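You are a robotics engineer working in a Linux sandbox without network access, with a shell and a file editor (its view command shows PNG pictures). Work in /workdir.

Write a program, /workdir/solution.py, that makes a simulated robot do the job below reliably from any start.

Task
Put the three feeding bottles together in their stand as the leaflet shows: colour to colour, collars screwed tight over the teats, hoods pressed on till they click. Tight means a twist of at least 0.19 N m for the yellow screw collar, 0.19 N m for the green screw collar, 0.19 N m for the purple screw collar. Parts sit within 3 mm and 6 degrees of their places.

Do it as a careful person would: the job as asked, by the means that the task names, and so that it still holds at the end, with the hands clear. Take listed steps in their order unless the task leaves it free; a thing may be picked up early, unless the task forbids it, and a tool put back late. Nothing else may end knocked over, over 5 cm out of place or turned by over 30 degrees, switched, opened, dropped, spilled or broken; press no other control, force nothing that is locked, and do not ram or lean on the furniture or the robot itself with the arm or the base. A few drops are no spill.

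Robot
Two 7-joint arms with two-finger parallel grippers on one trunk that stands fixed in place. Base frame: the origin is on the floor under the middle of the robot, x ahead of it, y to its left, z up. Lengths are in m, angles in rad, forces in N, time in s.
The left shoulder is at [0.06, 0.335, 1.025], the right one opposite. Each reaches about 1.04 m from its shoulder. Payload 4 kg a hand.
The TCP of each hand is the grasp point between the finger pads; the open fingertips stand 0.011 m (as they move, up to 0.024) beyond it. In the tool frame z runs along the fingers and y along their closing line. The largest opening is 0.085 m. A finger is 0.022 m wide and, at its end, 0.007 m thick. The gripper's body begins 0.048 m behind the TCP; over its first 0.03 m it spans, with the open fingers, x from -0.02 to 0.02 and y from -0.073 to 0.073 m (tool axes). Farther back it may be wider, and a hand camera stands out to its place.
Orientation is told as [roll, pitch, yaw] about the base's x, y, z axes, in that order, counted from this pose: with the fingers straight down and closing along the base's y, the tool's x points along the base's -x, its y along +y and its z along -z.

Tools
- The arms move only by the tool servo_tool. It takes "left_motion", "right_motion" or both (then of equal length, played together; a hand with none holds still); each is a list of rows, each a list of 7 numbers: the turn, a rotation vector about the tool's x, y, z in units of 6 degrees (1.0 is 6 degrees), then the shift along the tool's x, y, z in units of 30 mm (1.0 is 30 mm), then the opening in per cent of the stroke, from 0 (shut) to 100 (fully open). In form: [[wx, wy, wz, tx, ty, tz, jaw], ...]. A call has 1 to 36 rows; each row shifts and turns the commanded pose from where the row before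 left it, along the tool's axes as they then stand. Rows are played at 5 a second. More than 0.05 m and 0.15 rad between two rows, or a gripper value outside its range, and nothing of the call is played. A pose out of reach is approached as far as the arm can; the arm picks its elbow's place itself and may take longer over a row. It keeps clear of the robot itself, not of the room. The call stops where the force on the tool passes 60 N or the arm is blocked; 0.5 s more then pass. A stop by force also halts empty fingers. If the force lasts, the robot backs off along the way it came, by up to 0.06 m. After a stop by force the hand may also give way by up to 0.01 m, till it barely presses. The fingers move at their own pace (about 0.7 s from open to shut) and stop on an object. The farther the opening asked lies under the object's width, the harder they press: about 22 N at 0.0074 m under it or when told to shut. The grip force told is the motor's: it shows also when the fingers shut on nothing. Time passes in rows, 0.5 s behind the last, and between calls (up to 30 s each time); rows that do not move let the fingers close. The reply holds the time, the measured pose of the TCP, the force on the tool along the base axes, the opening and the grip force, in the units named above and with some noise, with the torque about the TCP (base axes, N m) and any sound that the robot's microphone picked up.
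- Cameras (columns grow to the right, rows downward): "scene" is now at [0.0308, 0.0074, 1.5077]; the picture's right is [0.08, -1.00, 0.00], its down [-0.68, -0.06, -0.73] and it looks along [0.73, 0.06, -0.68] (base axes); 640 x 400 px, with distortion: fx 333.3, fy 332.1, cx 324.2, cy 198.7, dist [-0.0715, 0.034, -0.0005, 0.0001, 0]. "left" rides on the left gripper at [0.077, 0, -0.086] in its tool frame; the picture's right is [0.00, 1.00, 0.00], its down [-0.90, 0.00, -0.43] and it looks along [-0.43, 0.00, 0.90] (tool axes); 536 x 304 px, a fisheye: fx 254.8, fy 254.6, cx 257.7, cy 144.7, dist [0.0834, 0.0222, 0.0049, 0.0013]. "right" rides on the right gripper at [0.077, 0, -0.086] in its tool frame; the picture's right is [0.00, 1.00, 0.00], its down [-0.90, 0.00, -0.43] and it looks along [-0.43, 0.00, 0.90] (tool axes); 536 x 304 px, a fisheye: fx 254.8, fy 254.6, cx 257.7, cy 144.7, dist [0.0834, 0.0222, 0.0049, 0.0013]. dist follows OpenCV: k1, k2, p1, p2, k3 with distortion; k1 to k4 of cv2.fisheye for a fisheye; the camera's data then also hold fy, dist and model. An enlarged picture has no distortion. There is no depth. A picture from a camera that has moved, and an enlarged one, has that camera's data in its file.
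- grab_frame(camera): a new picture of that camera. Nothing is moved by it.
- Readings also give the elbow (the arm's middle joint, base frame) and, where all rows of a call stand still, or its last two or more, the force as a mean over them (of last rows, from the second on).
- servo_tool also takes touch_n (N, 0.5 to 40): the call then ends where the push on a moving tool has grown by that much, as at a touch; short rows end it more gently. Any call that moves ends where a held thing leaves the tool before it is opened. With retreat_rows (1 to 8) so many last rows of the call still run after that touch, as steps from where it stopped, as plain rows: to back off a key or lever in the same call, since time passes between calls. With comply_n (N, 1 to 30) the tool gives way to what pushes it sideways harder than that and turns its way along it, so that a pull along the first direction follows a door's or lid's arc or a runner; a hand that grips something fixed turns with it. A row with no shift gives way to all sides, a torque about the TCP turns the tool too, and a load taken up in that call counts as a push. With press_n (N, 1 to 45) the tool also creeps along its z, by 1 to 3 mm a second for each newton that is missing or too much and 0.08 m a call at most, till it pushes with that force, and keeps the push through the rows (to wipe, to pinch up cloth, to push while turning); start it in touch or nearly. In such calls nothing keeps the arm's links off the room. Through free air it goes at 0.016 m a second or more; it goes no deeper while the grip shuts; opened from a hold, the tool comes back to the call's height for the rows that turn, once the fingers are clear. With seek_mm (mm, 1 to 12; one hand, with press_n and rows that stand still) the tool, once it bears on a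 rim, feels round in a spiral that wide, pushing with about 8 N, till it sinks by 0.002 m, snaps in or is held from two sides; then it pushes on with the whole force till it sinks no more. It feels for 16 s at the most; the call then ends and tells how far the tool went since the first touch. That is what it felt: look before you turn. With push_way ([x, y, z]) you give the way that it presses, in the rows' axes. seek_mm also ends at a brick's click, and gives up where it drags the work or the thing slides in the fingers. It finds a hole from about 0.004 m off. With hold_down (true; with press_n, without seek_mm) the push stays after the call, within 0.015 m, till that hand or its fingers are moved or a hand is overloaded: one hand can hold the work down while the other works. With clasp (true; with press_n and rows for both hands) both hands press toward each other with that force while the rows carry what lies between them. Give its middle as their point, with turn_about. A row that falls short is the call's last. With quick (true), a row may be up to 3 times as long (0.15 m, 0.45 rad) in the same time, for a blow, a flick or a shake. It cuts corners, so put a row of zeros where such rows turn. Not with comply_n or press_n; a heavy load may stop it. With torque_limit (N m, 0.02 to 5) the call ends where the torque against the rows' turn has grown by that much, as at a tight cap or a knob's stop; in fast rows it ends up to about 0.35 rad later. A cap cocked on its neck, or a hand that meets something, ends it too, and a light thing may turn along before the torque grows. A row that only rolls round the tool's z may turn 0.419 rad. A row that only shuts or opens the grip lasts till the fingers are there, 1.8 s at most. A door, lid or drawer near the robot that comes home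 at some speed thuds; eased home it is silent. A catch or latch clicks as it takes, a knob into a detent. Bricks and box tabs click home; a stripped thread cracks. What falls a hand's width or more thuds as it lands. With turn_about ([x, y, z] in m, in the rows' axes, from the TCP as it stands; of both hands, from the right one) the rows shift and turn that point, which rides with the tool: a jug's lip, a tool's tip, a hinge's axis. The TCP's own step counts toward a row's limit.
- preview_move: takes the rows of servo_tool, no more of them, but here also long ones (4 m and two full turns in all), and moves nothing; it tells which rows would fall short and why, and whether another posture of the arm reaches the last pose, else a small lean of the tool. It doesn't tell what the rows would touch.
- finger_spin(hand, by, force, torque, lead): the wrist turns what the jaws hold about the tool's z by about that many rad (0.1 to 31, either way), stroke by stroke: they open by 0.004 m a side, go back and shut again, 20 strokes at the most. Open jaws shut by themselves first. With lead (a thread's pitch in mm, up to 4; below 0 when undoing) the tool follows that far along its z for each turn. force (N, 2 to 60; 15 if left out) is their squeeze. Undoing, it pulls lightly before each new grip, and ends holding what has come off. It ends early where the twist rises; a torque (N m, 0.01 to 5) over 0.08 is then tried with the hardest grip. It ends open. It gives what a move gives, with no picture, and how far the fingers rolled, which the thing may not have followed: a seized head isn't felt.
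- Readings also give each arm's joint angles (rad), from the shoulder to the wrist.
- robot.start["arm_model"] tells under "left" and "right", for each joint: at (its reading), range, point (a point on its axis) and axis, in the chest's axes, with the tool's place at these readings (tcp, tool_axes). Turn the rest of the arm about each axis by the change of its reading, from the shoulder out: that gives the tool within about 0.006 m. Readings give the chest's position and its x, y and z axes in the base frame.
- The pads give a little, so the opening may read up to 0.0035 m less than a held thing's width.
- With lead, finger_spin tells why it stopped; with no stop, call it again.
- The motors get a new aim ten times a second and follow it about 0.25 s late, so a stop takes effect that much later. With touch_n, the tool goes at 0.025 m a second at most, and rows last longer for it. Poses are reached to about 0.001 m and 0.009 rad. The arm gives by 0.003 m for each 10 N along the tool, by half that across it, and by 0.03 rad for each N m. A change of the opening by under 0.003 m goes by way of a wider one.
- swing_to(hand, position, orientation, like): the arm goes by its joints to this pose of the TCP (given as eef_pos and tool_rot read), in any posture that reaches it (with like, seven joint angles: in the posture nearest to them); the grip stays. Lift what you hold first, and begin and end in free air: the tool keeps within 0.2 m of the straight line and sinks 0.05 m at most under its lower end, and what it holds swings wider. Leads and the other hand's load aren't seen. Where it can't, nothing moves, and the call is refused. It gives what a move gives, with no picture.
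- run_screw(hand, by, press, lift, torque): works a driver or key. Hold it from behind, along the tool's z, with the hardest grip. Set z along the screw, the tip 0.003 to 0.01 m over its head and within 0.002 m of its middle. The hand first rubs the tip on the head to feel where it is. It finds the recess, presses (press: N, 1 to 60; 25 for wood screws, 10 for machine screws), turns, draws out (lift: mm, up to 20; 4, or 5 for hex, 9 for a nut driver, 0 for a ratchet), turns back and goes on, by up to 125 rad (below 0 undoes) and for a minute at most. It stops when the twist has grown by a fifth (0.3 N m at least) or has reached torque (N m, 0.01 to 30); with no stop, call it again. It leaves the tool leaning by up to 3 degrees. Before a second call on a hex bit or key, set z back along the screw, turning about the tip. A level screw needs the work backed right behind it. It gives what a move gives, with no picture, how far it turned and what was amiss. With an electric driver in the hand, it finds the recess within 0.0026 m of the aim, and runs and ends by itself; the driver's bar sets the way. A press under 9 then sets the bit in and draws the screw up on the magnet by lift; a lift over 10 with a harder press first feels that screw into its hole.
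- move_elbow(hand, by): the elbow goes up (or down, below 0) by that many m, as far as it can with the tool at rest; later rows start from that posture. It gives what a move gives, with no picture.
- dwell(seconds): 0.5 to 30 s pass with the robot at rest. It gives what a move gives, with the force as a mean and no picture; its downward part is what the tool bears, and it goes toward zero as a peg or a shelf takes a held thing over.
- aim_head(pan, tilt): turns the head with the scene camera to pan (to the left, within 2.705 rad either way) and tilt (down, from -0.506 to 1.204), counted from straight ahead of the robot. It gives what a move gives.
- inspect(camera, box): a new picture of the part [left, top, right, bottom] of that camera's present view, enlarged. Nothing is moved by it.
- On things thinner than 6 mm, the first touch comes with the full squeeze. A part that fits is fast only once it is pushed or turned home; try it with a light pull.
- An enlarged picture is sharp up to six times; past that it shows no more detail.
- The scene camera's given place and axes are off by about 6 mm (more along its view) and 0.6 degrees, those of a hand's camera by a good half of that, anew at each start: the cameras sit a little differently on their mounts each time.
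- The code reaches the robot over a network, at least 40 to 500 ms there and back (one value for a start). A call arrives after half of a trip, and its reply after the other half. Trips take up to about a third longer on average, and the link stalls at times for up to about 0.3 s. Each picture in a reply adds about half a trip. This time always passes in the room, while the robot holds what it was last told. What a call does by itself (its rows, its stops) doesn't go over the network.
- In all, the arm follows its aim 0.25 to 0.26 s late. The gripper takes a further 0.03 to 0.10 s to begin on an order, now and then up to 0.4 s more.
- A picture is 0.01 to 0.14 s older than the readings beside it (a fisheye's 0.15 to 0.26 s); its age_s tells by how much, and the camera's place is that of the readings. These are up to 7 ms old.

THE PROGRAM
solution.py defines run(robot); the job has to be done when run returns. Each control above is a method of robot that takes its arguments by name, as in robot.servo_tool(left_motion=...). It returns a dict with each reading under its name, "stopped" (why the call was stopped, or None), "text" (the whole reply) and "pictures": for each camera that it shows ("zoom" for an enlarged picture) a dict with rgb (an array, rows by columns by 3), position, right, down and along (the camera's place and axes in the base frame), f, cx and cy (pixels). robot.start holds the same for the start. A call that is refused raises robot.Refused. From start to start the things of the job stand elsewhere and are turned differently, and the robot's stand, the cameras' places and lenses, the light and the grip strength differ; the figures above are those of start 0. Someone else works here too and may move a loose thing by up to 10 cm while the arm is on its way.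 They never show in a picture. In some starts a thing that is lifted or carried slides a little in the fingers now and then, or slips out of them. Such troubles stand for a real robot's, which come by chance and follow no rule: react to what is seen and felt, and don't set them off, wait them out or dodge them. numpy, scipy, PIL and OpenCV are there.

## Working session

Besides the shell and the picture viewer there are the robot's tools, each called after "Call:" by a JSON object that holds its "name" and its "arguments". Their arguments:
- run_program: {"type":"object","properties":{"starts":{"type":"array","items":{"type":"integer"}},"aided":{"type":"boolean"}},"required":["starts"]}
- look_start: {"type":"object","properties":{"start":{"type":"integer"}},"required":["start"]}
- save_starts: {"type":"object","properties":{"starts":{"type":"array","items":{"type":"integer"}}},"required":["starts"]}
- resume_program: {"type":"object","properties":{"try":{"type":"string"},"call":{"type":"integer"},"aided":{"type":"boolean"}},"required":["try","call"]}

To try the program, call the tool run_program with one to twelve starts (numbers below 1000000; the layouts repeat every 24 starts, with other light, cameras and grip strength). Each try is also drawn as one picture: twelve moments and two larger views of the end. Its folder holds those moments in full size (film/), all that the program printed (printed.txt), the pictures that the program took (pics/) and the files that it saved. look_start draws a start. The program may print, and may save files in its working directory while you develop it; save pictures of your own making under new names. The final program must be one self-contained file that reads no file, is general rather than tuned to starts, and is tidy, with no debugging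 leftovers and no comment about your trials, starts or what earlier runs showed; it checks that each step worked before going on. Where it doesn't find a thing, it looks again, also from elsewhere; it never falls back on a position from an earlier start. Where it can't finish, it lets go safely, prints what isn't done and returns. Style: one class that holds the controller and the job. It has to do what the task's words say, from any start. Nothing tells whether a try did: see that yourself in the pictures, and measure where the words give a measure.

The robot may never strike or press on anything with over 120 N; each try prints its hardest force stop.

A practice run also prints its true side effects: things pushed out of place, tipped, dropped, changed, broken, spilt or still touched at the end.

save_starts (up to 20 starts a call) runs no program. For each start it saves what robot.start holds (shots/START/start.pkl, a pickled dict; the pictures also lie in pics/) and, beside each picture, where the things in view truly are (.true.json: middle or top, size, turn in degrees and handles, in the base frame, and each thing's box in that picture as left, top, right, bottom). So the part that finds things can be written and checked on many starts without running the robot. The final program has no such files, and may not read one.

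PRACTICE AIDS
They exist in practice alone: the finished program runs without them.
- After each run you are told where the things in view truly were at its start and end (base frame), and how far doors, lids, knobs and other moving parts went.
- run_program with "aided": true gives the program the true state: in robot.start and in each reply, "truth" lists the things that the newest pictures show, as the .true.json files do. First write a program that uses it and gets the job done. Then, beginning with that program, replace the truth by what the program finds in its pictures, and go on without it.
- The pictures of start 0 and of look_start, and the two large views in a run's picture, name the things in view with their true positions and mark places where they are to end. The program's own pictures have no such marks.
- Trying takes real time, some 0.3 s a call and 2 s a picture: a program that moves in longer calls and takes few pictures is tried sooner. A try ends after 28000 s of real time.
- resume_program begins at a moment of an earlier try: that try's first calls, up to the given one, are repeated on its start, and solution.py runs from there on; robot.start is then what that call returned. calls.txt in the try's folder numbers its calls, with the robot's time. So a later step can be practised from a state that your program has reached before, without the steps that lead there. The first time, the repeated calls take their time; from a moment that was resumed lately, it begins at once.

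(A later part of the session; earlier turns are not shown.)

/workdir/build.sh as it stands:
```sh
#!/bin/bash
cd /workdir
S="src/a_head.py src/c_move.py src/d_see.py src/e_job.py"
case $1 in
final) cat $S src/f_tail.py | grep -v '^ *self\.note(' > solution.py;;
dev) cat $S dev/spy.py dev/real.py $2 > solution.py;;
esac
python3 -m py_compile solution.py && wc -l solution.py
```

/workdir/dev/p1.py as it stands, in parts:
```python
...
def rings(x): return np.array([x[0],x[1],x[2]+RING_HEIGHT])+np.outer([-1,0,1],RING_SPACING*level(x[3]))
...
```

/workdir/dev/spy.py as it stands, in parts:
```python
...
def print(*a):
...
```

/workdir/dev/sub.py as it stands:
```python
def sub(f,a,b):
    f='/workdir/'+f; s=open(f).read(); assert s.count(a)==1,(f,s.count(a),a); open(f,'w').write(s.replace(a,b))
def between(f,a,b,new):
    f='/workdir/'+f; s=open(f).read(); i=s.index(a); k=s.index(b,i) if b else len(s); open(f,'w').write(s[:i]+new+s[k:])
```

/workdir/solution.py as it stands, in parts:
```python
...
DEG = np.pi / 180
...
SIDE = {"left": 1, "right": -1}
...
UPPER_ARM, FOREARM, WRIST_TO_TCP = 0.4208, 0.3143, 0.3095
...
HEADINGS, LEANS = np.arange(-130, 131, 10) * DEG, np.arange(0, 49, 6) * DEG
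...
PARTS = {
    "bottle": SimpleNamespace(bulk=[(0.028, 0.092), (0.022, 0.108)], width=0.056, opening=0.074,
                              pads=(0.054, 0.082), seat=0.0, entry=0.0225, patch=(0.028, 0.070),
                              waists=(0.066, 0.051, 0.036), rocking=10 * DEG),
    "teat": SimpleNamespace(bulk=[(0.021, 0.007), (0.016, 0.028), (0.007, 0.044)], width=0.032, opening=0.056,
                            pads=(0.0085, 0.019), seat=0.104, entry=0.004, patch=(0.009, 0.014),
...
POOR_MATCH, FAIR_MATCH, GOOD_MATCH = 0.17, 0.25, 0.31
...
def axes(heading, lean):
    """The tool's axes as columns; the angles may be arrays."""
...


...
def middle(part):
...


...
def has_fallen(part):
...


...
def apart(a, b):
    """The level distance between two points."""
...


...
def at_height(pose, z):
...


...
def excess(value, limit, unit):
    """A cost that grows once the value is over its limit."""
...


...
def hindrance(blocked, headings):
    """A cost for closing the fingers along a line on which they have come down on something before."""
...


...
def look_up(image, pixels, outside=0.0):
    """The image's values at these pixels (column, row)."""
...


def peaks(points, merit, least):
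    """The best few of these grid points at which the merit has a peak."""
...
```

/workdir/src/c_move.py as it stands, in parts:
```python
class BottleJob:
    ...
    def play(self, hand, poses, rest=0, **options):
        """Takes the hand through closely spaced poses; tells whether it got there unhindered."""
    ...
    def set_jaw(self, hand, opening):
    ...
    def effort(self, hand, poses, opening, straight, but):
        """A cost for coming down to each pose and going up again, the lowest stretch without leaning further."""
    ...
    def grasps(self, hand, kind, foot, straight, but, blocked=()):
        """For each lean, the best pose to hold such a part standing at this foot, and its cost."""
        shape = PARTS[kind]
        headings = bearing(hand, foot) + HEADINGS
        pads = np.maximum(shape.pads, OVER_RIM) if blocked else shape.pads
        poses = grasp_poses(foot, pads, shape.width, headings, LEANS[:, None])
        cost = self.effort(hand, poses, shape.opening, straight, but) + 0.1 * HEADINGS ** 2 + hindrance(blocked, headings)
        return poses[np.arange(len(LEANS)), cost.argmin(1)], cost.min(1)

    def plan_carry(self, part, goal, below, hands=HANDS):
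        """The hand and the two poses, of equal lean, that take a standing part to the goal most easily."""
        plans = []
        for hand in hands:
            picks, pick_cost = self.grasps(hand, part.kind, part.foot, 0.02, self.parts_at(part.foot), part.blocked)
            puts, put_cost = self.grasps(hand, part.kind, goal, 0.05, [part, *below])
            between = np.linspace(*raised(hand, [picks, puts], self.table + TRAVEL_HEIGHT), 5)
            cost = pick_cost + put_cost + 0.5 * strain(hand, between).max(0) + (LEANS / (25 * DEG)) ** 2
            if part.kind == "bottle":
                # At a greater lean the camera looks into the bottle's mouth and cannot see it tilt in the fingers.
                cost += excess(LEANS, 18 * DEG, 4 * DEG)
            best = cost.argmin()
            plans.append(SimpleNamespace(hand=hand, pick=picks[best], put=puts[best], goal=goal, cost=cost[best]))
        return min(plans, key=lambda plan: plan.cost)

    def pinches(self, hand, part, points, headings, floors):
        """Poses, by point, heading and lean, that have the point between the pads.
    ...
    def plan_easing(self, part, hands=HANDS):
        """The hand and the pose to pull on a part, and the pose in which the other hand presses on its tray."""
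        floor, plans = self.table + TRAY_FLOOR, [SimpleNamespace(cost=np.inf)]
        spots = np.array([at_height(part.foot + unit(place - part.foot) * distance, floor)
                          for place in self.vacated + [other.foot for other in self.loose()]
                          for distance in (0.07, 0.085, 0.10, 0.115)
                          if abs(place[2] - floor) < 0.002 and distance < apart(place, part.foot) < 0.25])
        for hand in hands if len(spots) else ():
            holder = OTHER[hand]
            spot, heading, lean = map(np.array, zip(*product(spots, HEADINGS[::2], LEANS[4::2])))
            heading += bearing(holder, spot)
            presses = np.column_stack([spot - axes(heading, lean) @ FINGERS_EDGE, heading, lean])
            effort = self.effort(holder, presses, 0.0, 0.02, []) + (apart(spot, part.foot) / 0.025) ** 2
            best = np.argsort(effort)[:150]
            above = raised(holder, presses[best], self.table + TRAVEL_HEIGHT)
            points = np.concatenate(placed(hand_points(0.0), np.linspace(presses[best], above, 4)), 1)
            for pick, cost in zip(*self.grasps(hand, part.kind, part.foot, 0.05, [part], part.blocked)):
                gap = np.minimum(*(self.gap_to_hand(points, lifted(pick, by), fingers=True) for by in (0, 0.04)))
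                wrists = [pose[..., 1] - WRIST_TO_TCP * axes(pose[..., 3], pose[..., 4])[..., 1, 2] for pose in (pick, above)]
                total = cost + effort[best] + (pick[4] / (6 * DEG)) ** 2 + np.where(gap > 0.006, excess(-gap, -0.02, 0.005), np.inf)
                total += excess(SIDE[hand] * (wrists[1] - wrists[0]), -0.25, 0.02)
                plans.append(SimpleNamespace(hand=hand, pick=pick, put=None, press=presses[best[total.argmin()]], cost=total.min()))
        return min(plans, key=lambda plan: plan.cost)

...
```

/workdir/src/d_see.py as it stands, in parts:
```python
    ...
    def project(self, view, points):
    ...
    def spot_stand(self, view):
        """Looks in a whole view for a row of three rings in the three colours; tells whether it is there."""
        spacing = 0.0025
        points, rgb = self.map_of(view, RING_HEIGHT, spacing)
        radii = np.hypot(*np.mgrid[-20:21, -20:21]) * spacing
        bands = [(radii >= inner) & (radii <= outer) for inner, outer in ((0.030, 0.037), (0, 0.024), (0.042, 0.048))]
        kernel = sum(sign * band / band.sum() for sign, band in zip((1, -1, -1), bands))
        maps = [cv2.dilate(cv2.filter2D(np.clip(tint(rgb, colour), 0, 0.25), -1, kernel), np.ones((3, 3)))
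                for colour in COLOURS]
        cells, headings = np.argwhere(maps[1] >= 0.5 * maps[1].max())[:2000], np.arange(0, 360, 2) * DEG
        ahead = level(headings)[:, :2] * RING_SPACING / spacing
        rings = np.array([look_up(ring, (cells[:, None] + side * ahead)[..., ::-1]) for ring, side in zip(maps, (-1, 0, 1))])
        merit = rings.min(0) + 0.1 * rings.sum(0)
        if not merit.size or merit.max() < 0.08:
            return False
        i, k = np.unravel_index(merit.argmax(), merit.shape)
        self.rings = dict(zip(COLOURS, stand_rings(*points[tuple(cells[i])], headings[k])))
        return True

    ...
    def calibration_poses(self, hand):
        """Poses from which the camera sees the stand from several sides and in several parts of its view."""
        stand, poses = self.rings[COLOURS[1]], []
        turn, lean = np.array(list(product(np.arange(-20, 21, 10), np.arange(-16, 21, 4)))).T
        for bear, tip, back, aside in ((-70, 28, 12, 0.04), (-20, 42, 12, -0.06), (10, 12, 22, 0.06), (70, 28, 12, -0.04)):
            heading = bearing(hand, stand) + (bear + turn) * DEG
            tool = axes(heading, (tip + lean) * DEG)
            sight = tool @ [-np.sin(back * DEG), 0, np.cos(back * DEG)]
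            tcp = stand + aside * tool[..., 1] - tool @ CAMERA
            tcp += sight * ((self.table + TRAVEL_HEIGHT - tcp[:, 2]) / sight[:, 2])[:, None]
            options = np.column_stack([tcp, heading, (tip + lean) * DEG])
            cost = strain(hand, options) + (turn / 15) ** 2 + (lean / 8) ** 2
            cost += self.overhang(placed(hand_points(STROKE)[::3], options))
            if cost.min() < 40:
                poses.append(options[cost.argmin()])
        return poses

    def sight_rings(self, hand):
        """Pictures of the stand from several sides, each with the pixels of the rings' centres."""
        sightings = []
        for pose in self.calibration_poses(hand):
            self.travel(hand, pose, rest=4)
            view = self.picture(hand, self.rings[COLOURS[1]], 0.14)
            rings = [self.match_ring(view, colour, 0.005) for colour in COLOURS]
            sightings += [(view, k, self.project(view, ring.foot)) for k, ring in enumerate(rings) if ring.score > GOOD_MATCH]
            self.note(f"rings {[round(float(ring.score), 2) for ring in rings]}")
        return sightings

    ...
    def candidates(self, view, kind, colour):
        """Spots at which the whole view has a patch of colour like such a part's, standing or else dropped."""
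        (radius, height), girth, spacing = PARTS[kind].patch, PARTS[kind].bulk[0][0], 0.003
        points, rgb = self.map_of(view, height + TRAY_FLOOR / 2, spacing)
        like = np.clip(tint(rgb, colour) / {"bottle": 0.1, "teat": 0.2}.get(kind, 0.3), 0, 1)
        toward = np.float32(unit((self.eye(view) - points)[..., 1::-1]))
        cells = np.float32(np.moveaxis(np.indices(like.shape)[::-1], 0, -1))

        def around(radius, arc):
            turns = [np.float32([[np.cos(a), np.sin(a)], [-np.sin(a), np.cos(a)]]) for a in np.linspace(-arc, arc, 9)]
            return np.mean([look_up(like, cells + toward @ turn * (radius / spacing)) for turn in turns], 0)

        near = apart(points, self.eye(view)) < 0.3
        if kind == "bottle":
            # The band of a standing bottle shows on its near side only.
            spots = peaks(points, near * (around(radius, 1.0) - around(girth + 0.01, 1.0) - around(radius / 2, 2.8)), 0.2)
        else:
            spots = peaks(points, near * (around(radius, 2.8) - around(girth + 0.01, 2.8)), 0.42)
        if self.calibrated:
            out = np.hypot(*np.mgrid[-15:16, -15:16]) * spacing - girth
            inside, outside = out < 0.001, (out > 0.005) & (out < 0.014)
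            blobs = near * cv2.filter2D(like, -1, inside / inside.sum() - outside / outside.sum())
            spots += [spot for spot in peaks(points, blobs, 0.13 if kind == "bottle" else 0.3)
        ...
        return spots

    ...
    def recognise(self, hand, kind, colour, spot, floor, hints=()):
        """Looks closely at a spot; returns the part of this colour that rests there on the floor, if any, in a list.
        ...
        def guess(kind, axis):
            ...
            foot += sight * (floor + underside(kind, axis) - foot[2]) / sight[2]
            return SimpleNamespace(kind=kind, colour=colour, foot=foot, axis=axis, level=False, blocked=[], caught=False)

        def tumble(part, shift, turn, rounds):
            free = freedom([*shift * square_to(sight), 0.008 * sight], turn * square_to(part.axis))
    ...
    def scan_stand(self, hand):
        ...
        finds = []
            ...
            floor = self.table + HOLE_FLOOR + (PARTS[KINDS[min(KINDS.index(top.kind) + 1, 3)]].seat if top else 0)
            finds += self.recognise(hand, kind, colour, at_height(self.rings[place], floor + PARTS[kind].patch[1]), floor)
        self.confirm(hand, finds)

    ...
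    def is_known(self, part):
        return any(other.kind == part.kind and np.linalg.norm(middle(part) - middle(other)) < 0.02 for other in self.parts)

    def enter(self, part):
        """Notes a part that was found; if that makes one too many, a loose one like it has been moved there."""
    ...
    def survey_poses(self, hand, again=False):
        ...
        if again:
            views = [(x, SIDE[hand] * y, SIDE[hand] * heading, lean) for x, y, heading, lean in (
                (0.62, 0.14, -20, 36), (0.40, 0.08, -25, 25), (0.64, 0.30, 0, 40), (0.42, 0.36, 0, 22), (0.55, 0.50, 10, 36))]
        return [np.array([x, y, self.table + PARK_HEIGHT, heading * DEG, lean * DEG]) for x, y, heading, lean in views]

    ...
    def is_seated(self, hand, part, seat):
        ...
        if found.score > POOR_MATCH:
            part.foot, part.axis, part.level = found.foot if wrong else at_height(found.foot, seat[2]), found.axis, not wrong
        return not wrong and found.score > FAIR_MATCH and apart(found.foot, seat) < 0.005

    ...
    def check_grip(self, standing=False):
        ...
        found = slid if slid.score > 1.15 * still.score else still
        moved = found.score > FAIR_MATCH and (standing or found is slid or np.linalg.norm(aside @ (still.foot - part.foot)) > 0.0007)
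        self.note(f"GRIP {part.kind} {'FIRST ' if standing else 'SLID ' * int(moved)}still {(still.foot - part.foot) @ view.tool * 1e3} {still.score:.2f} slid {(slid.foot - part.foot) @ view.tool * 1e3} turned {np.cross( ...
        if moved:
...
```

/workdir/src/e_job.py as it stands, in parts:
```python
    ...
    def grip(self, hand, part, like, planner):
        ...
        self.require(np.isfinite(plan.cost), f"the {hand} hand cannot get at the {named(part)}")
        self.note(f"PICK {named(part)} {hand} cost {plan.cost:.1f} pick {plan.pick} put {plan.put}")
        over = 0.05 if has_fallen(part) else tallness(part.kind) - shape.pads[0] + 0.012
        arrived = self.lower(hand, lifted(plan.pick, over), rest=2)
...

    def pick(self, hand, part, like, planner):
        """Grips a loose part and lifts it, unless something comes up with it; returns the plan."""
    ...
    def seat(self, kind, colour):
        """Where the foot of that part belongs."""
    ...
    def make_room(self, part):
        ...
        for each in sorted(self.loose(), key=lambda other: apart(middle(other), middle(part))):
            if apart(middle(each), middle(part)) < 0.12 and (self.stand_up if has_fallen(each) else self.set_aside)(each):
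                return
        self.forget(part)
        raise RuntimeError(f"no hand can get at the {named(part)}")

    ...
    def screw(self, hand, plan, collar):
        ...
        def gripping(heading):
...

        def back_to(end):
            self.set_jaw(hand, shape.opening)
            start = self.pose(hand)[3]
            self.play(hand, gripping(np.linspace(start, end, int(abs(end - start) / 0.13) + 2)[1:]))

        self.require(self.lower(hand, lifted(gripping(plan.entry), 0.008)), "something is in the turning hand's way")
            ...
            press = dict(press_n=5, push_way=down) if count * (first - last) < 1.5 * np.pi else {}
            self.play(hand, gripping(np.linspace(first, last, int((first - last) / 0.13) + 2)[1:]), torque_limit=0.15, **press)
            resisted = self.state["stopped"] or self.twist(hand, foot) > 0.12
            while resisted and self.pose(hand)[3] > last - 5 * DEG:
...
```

```bash
cd /workdir; cat > /tmp/p.py <<'E'
exec(open('/workdir/dev/sub.py').read())
sub('src/c_move.py', '''        cost = self.effort(hand, poses, shape.opening, straight, but) + 0.1 * HEADINGS ** 2 + hindrance(blocked, headings)
''', '''        cost = self.effort(hand, poses, shape.opening, straight, but) + 0.1 * HEADINGS ** 2
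        cost += hindrance(blocked, headings)
''')
between('src/c_move.py', '                wrists = [pose', '        return min(plans, key=lambda plan: plan.cost)\n\n    def plan_view', '''                wrist, other_wrist = (pose[..., 1] - WRIST_TO_TCP * axes(pose[..., 3], pose[..., 4])[..., 1, 2]
                                      for pose in (pick, above))
                total = cost + effort[best] + (pick[4] / (6 * DEG)) ** 2
                total += np.where(gap > 0.006, excess(-gap, -0.02, 0.005), np.inf)
                total += excess(SIDE[hand] * (other_wrist - wrist), -0.25, 0.02)
                press = presses[best[total.argmin()]]
                plans.append(SimpleNamespace(hand=hand, pick=pick, press=press, cost=total.min()))
''')
sub('src/e_job.py', 'put {plan.put}")\n        over = 0.05', "put {getattr(plan, 'put', None)}\")\n        over = 0.05")
sub('src/d_see.py', '''        rings = np.array([look_up(ring, (cells[:, None] + side * ahead)[..., ::-1]) for ring, side in zip(maps, (-1, 0, 1))])
''', '''        rings = np.array([look_up(ring, (cells[:, None] + side * ahead)[..., ::-1])
                          for ring, side in zip(maps, (-1, 0, 1))])
''')
sub('src/d_see.py', '''        for bear, tip, back, aside in ((-70, 28, 12, 0.04), (-20, 42, 12, -0.06), (10, 12, 22, 0.06), (70, 28, 12, -0.04)):
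''', '''        views = (-70, 28, 12, 0.04), (-20, 42, 12, -0.06), (10, 12, 22, 0.06), (70, 28, 12, -0.04)
        for bear, tip, back, aside in views:
''')
sub('src/d_see.py', '''            sightings += [(view, k, self.project(view, ring.foot)) for k, ring in enumerate(rings) if ring.score > GOOD_MATCH]
''', '''            sightings += [(view, k, self.project(view, ring.foot))
                          for k, ring in enumerate(rings) if ring.score > GOOD_MATCH]
''')
sub('src/d_see.py', '''            spots = peaks(points, near * (around(radius, 1.0) - around(girth + 0.01, 1.0) - around(radius / 2, 2.8)), 0.2)
''', '''            band = around(radius, 1.0) - around(girth + 0.01, 1.0) - around(radius / 2, 2.8)
            spots = peaks(points, near * band, 0.2)
''')
sub('src/d_see.py', '''            return SimpleNamespace(kind=kind, colour=colour, foot=foot, axis=axis, level=False, blocked=[], caught=False)
''', '''            return SimpleNamespace(kind=kind, colour=colour, foot=foot, axis=axis,
                                   level=False, blocked=[], caught=False)
''')
sub('src/d_see.py', '''            finds += self.recognise(hand, kind, colour, at_height(self.rings[place], floor + PARTS[kind].patch[1]), floor)
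''', '''            spot = at_height(self.rings[place], floor + PARTS[kind].patch[1])
            finds += self.recognise(hand, kind, colour, spot, floor)
''')
sub('src/d_see.py', '''        return any(other.kind == part.kind and np.linalg.norm(middle(part) - middle(other)) < 0.02 for other in self.parts)
''', '''        return any(other.kind == part.kind and np.linalg.norm(middle(part) - middle(other)) < 0.02
                   for other in self.parts)
''')
sub('src/d_see.py', '''            views = [(x, SIDE[hand] * y, SIDE[hand] * heading, lean) for x, y, heading, lean in (
                (0.62, 0.14, -20, 36), (0.40, 0.08, -25, 25), (0.64, 0.30, 0, 40), (0.42, 0.36, 0, 22), (0.55, 0.50, 10, 36))]
''', '''            views = np.array([(0.62, 0.14, -20, 36), (0.40, 0.08, -25, 25), (0.64, 0.30, 0, 40), (0.42, 0.36, 0, 22),
                              (0.55, 0.50, 10, 36)]) * [1, SIDE[hand], SIDE[hand], 1]
''')
sub('src/d_see.py', '''            part.foot, part.axis, part.level = found.foot if wrong else at_height(found.foot, seat[2]), found.axis, not wrong
''', '''            part.foot = found.foot if wrong else at_height(found.foot, seat[2])
            part.axis, part.level = found.axis, not wrong
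''')
sub('src/d_see.py', '''        moved = found.score > FAIR_MATCH and (standing or found is slid or np.linalg.norm(aside @ (still.foot - part.foot)) > 0.0007)
''', '''        shifted = np.linalg.norm(aside @ (still.foot - part.foot)) > 0.0007
        moved = found.score > FAIR_MATCH and (standing or found is slid or shifted)
''')
sub('src/e_job.py', '''            if apart(middle(each), middle(part)) < 0.12 and (self.stand_up if has_fallen(each) else self.set_aside)(each):
                return
''', '''            remove = self.stand_up if has_fallen(each) else self.set_aside
            if apart(middle(each), middle(part)) < 0.12 and remove(each):
                return
''')
sub('src/e_job.py', '''            self.play(hand, gripping(np.linspace(first, last, int((first - last) / 0.13) + 2)[1:]), torque_limit=0.15, **press)
''', '''            self.play(hand, arc(first, last), torque_limit=0.15, **press)
''')
sub('src/e_job.py', '''        def back_to(end):
            self.set_jaw(hand, shape.opening)
            start = self.pose(hand)[3]
            self.play(hand, gripping(np.linspace(start, end, int(abs(end - start) / 0.13) + 2)[1:]))
''', '''        def arc(start, end):
            return gripping(np.linspace(start, end, int(abs(end - start) / 0.13) + 2)[1:])

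        def back_to(end):
            self.set_jaw(hand, shape.opening)
            self.play(hand, arc(self.pose(hand)[3], end))
''')
E
python3 /tmp/p.py; ./build.sh final; awk 'length>120{print FILENAME": "FNR": "length}' solution.py
cat > dev/unused.py <<'E'
import ast,re
s=open('/workdir/solution.py').read(); t=ast.parse(s)
names=[n.name for n in ast.walk(t) if isinstance(n,ast.FunctionDef)]
names+=[x.id for n in t.body if isinstance(n,ast.Assign) for tg in n.targets for x in ast.walk(tg) if isinstance(x,ast.Name)]
names+=[a.asname or a.name for n in t.body if isinstance(n,(ast.Import,ast.ImportFrom)) for a in n.names]
for n in set(names):
    if len(re.findall(r'\b'+n+r'\b',s))<2: print('unused',n)
for f in ast.walk(t):
    if isinstance(f,ast.FunctionDef):
        st={x.id for x in ast.walk(f) if isinstance(x,ast.Name) and isinstance(x.ctx,ast.Store)}|{a.arg for a in f.args.args}
        ld={x.id for x in ast.walk(f) if isinstance(x,ast.Name) and isinstance(x.ctx,ast.Load)}
        if st-ld-{'_'}: print(f.name,st-ld-{'_'})
attrs={x.attr for x in ast.walk(t) if isinstance(x,ast.Attribute) and isinstance(x.value,ast.Name) and x.value.id=='self' and isinstance(x.ctx,ast.Load)}
sto={x.attr for x in ast.walk(t) if isinstance(x,ast.Attribute) and isinstance(x.value,ast.Name) and x.value.id=='self' and isinstance(x.ctx,ast.Store)}
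print('undefined attrs',attrs-sto-set(names),'unread',sto-attrs)
import builtins
glob=set(names)|{n.name for n in t.body if isinstance(n,ast.ClassDef)}|set(dir(builtins))
for f in t.body:
  for g in ([f] if isinstance(f,ast.FunctionDef) else f.body if isinstance(f,ast.ClassDef) else []):
    if isinstance(g,ast.FunctionDef):
        st={x.id for x in ast.walk(g) if isinstance(x,ast.Name) and isinstance(x.ctx,ast.Store)}|{x.arg for x in ast.walk(g) if isinstance(x,ast.arg)}|{x.name for x in ast.walk(g) if isinstance(x,ast.ExceptHandler)}
        ld={x.id for x in ast.walk(g) if isinstance(x,ast.Name) and isinstance(x.ctx,ast.Load)}
        if ld-st-glob: print('undefined in',g.name,ld-st-glob)
E
python3 dev/unused.py; grep -n "note\|truth\|open(" solution.py
```

```text
1763 solution.py
unused __init__
clearance {'self'}
gap_to_hand {'self'}
undefined attrs set() unread set()
1250:        """Whether the picture shows the part upright on its seat; notes where it is in any case."""
```

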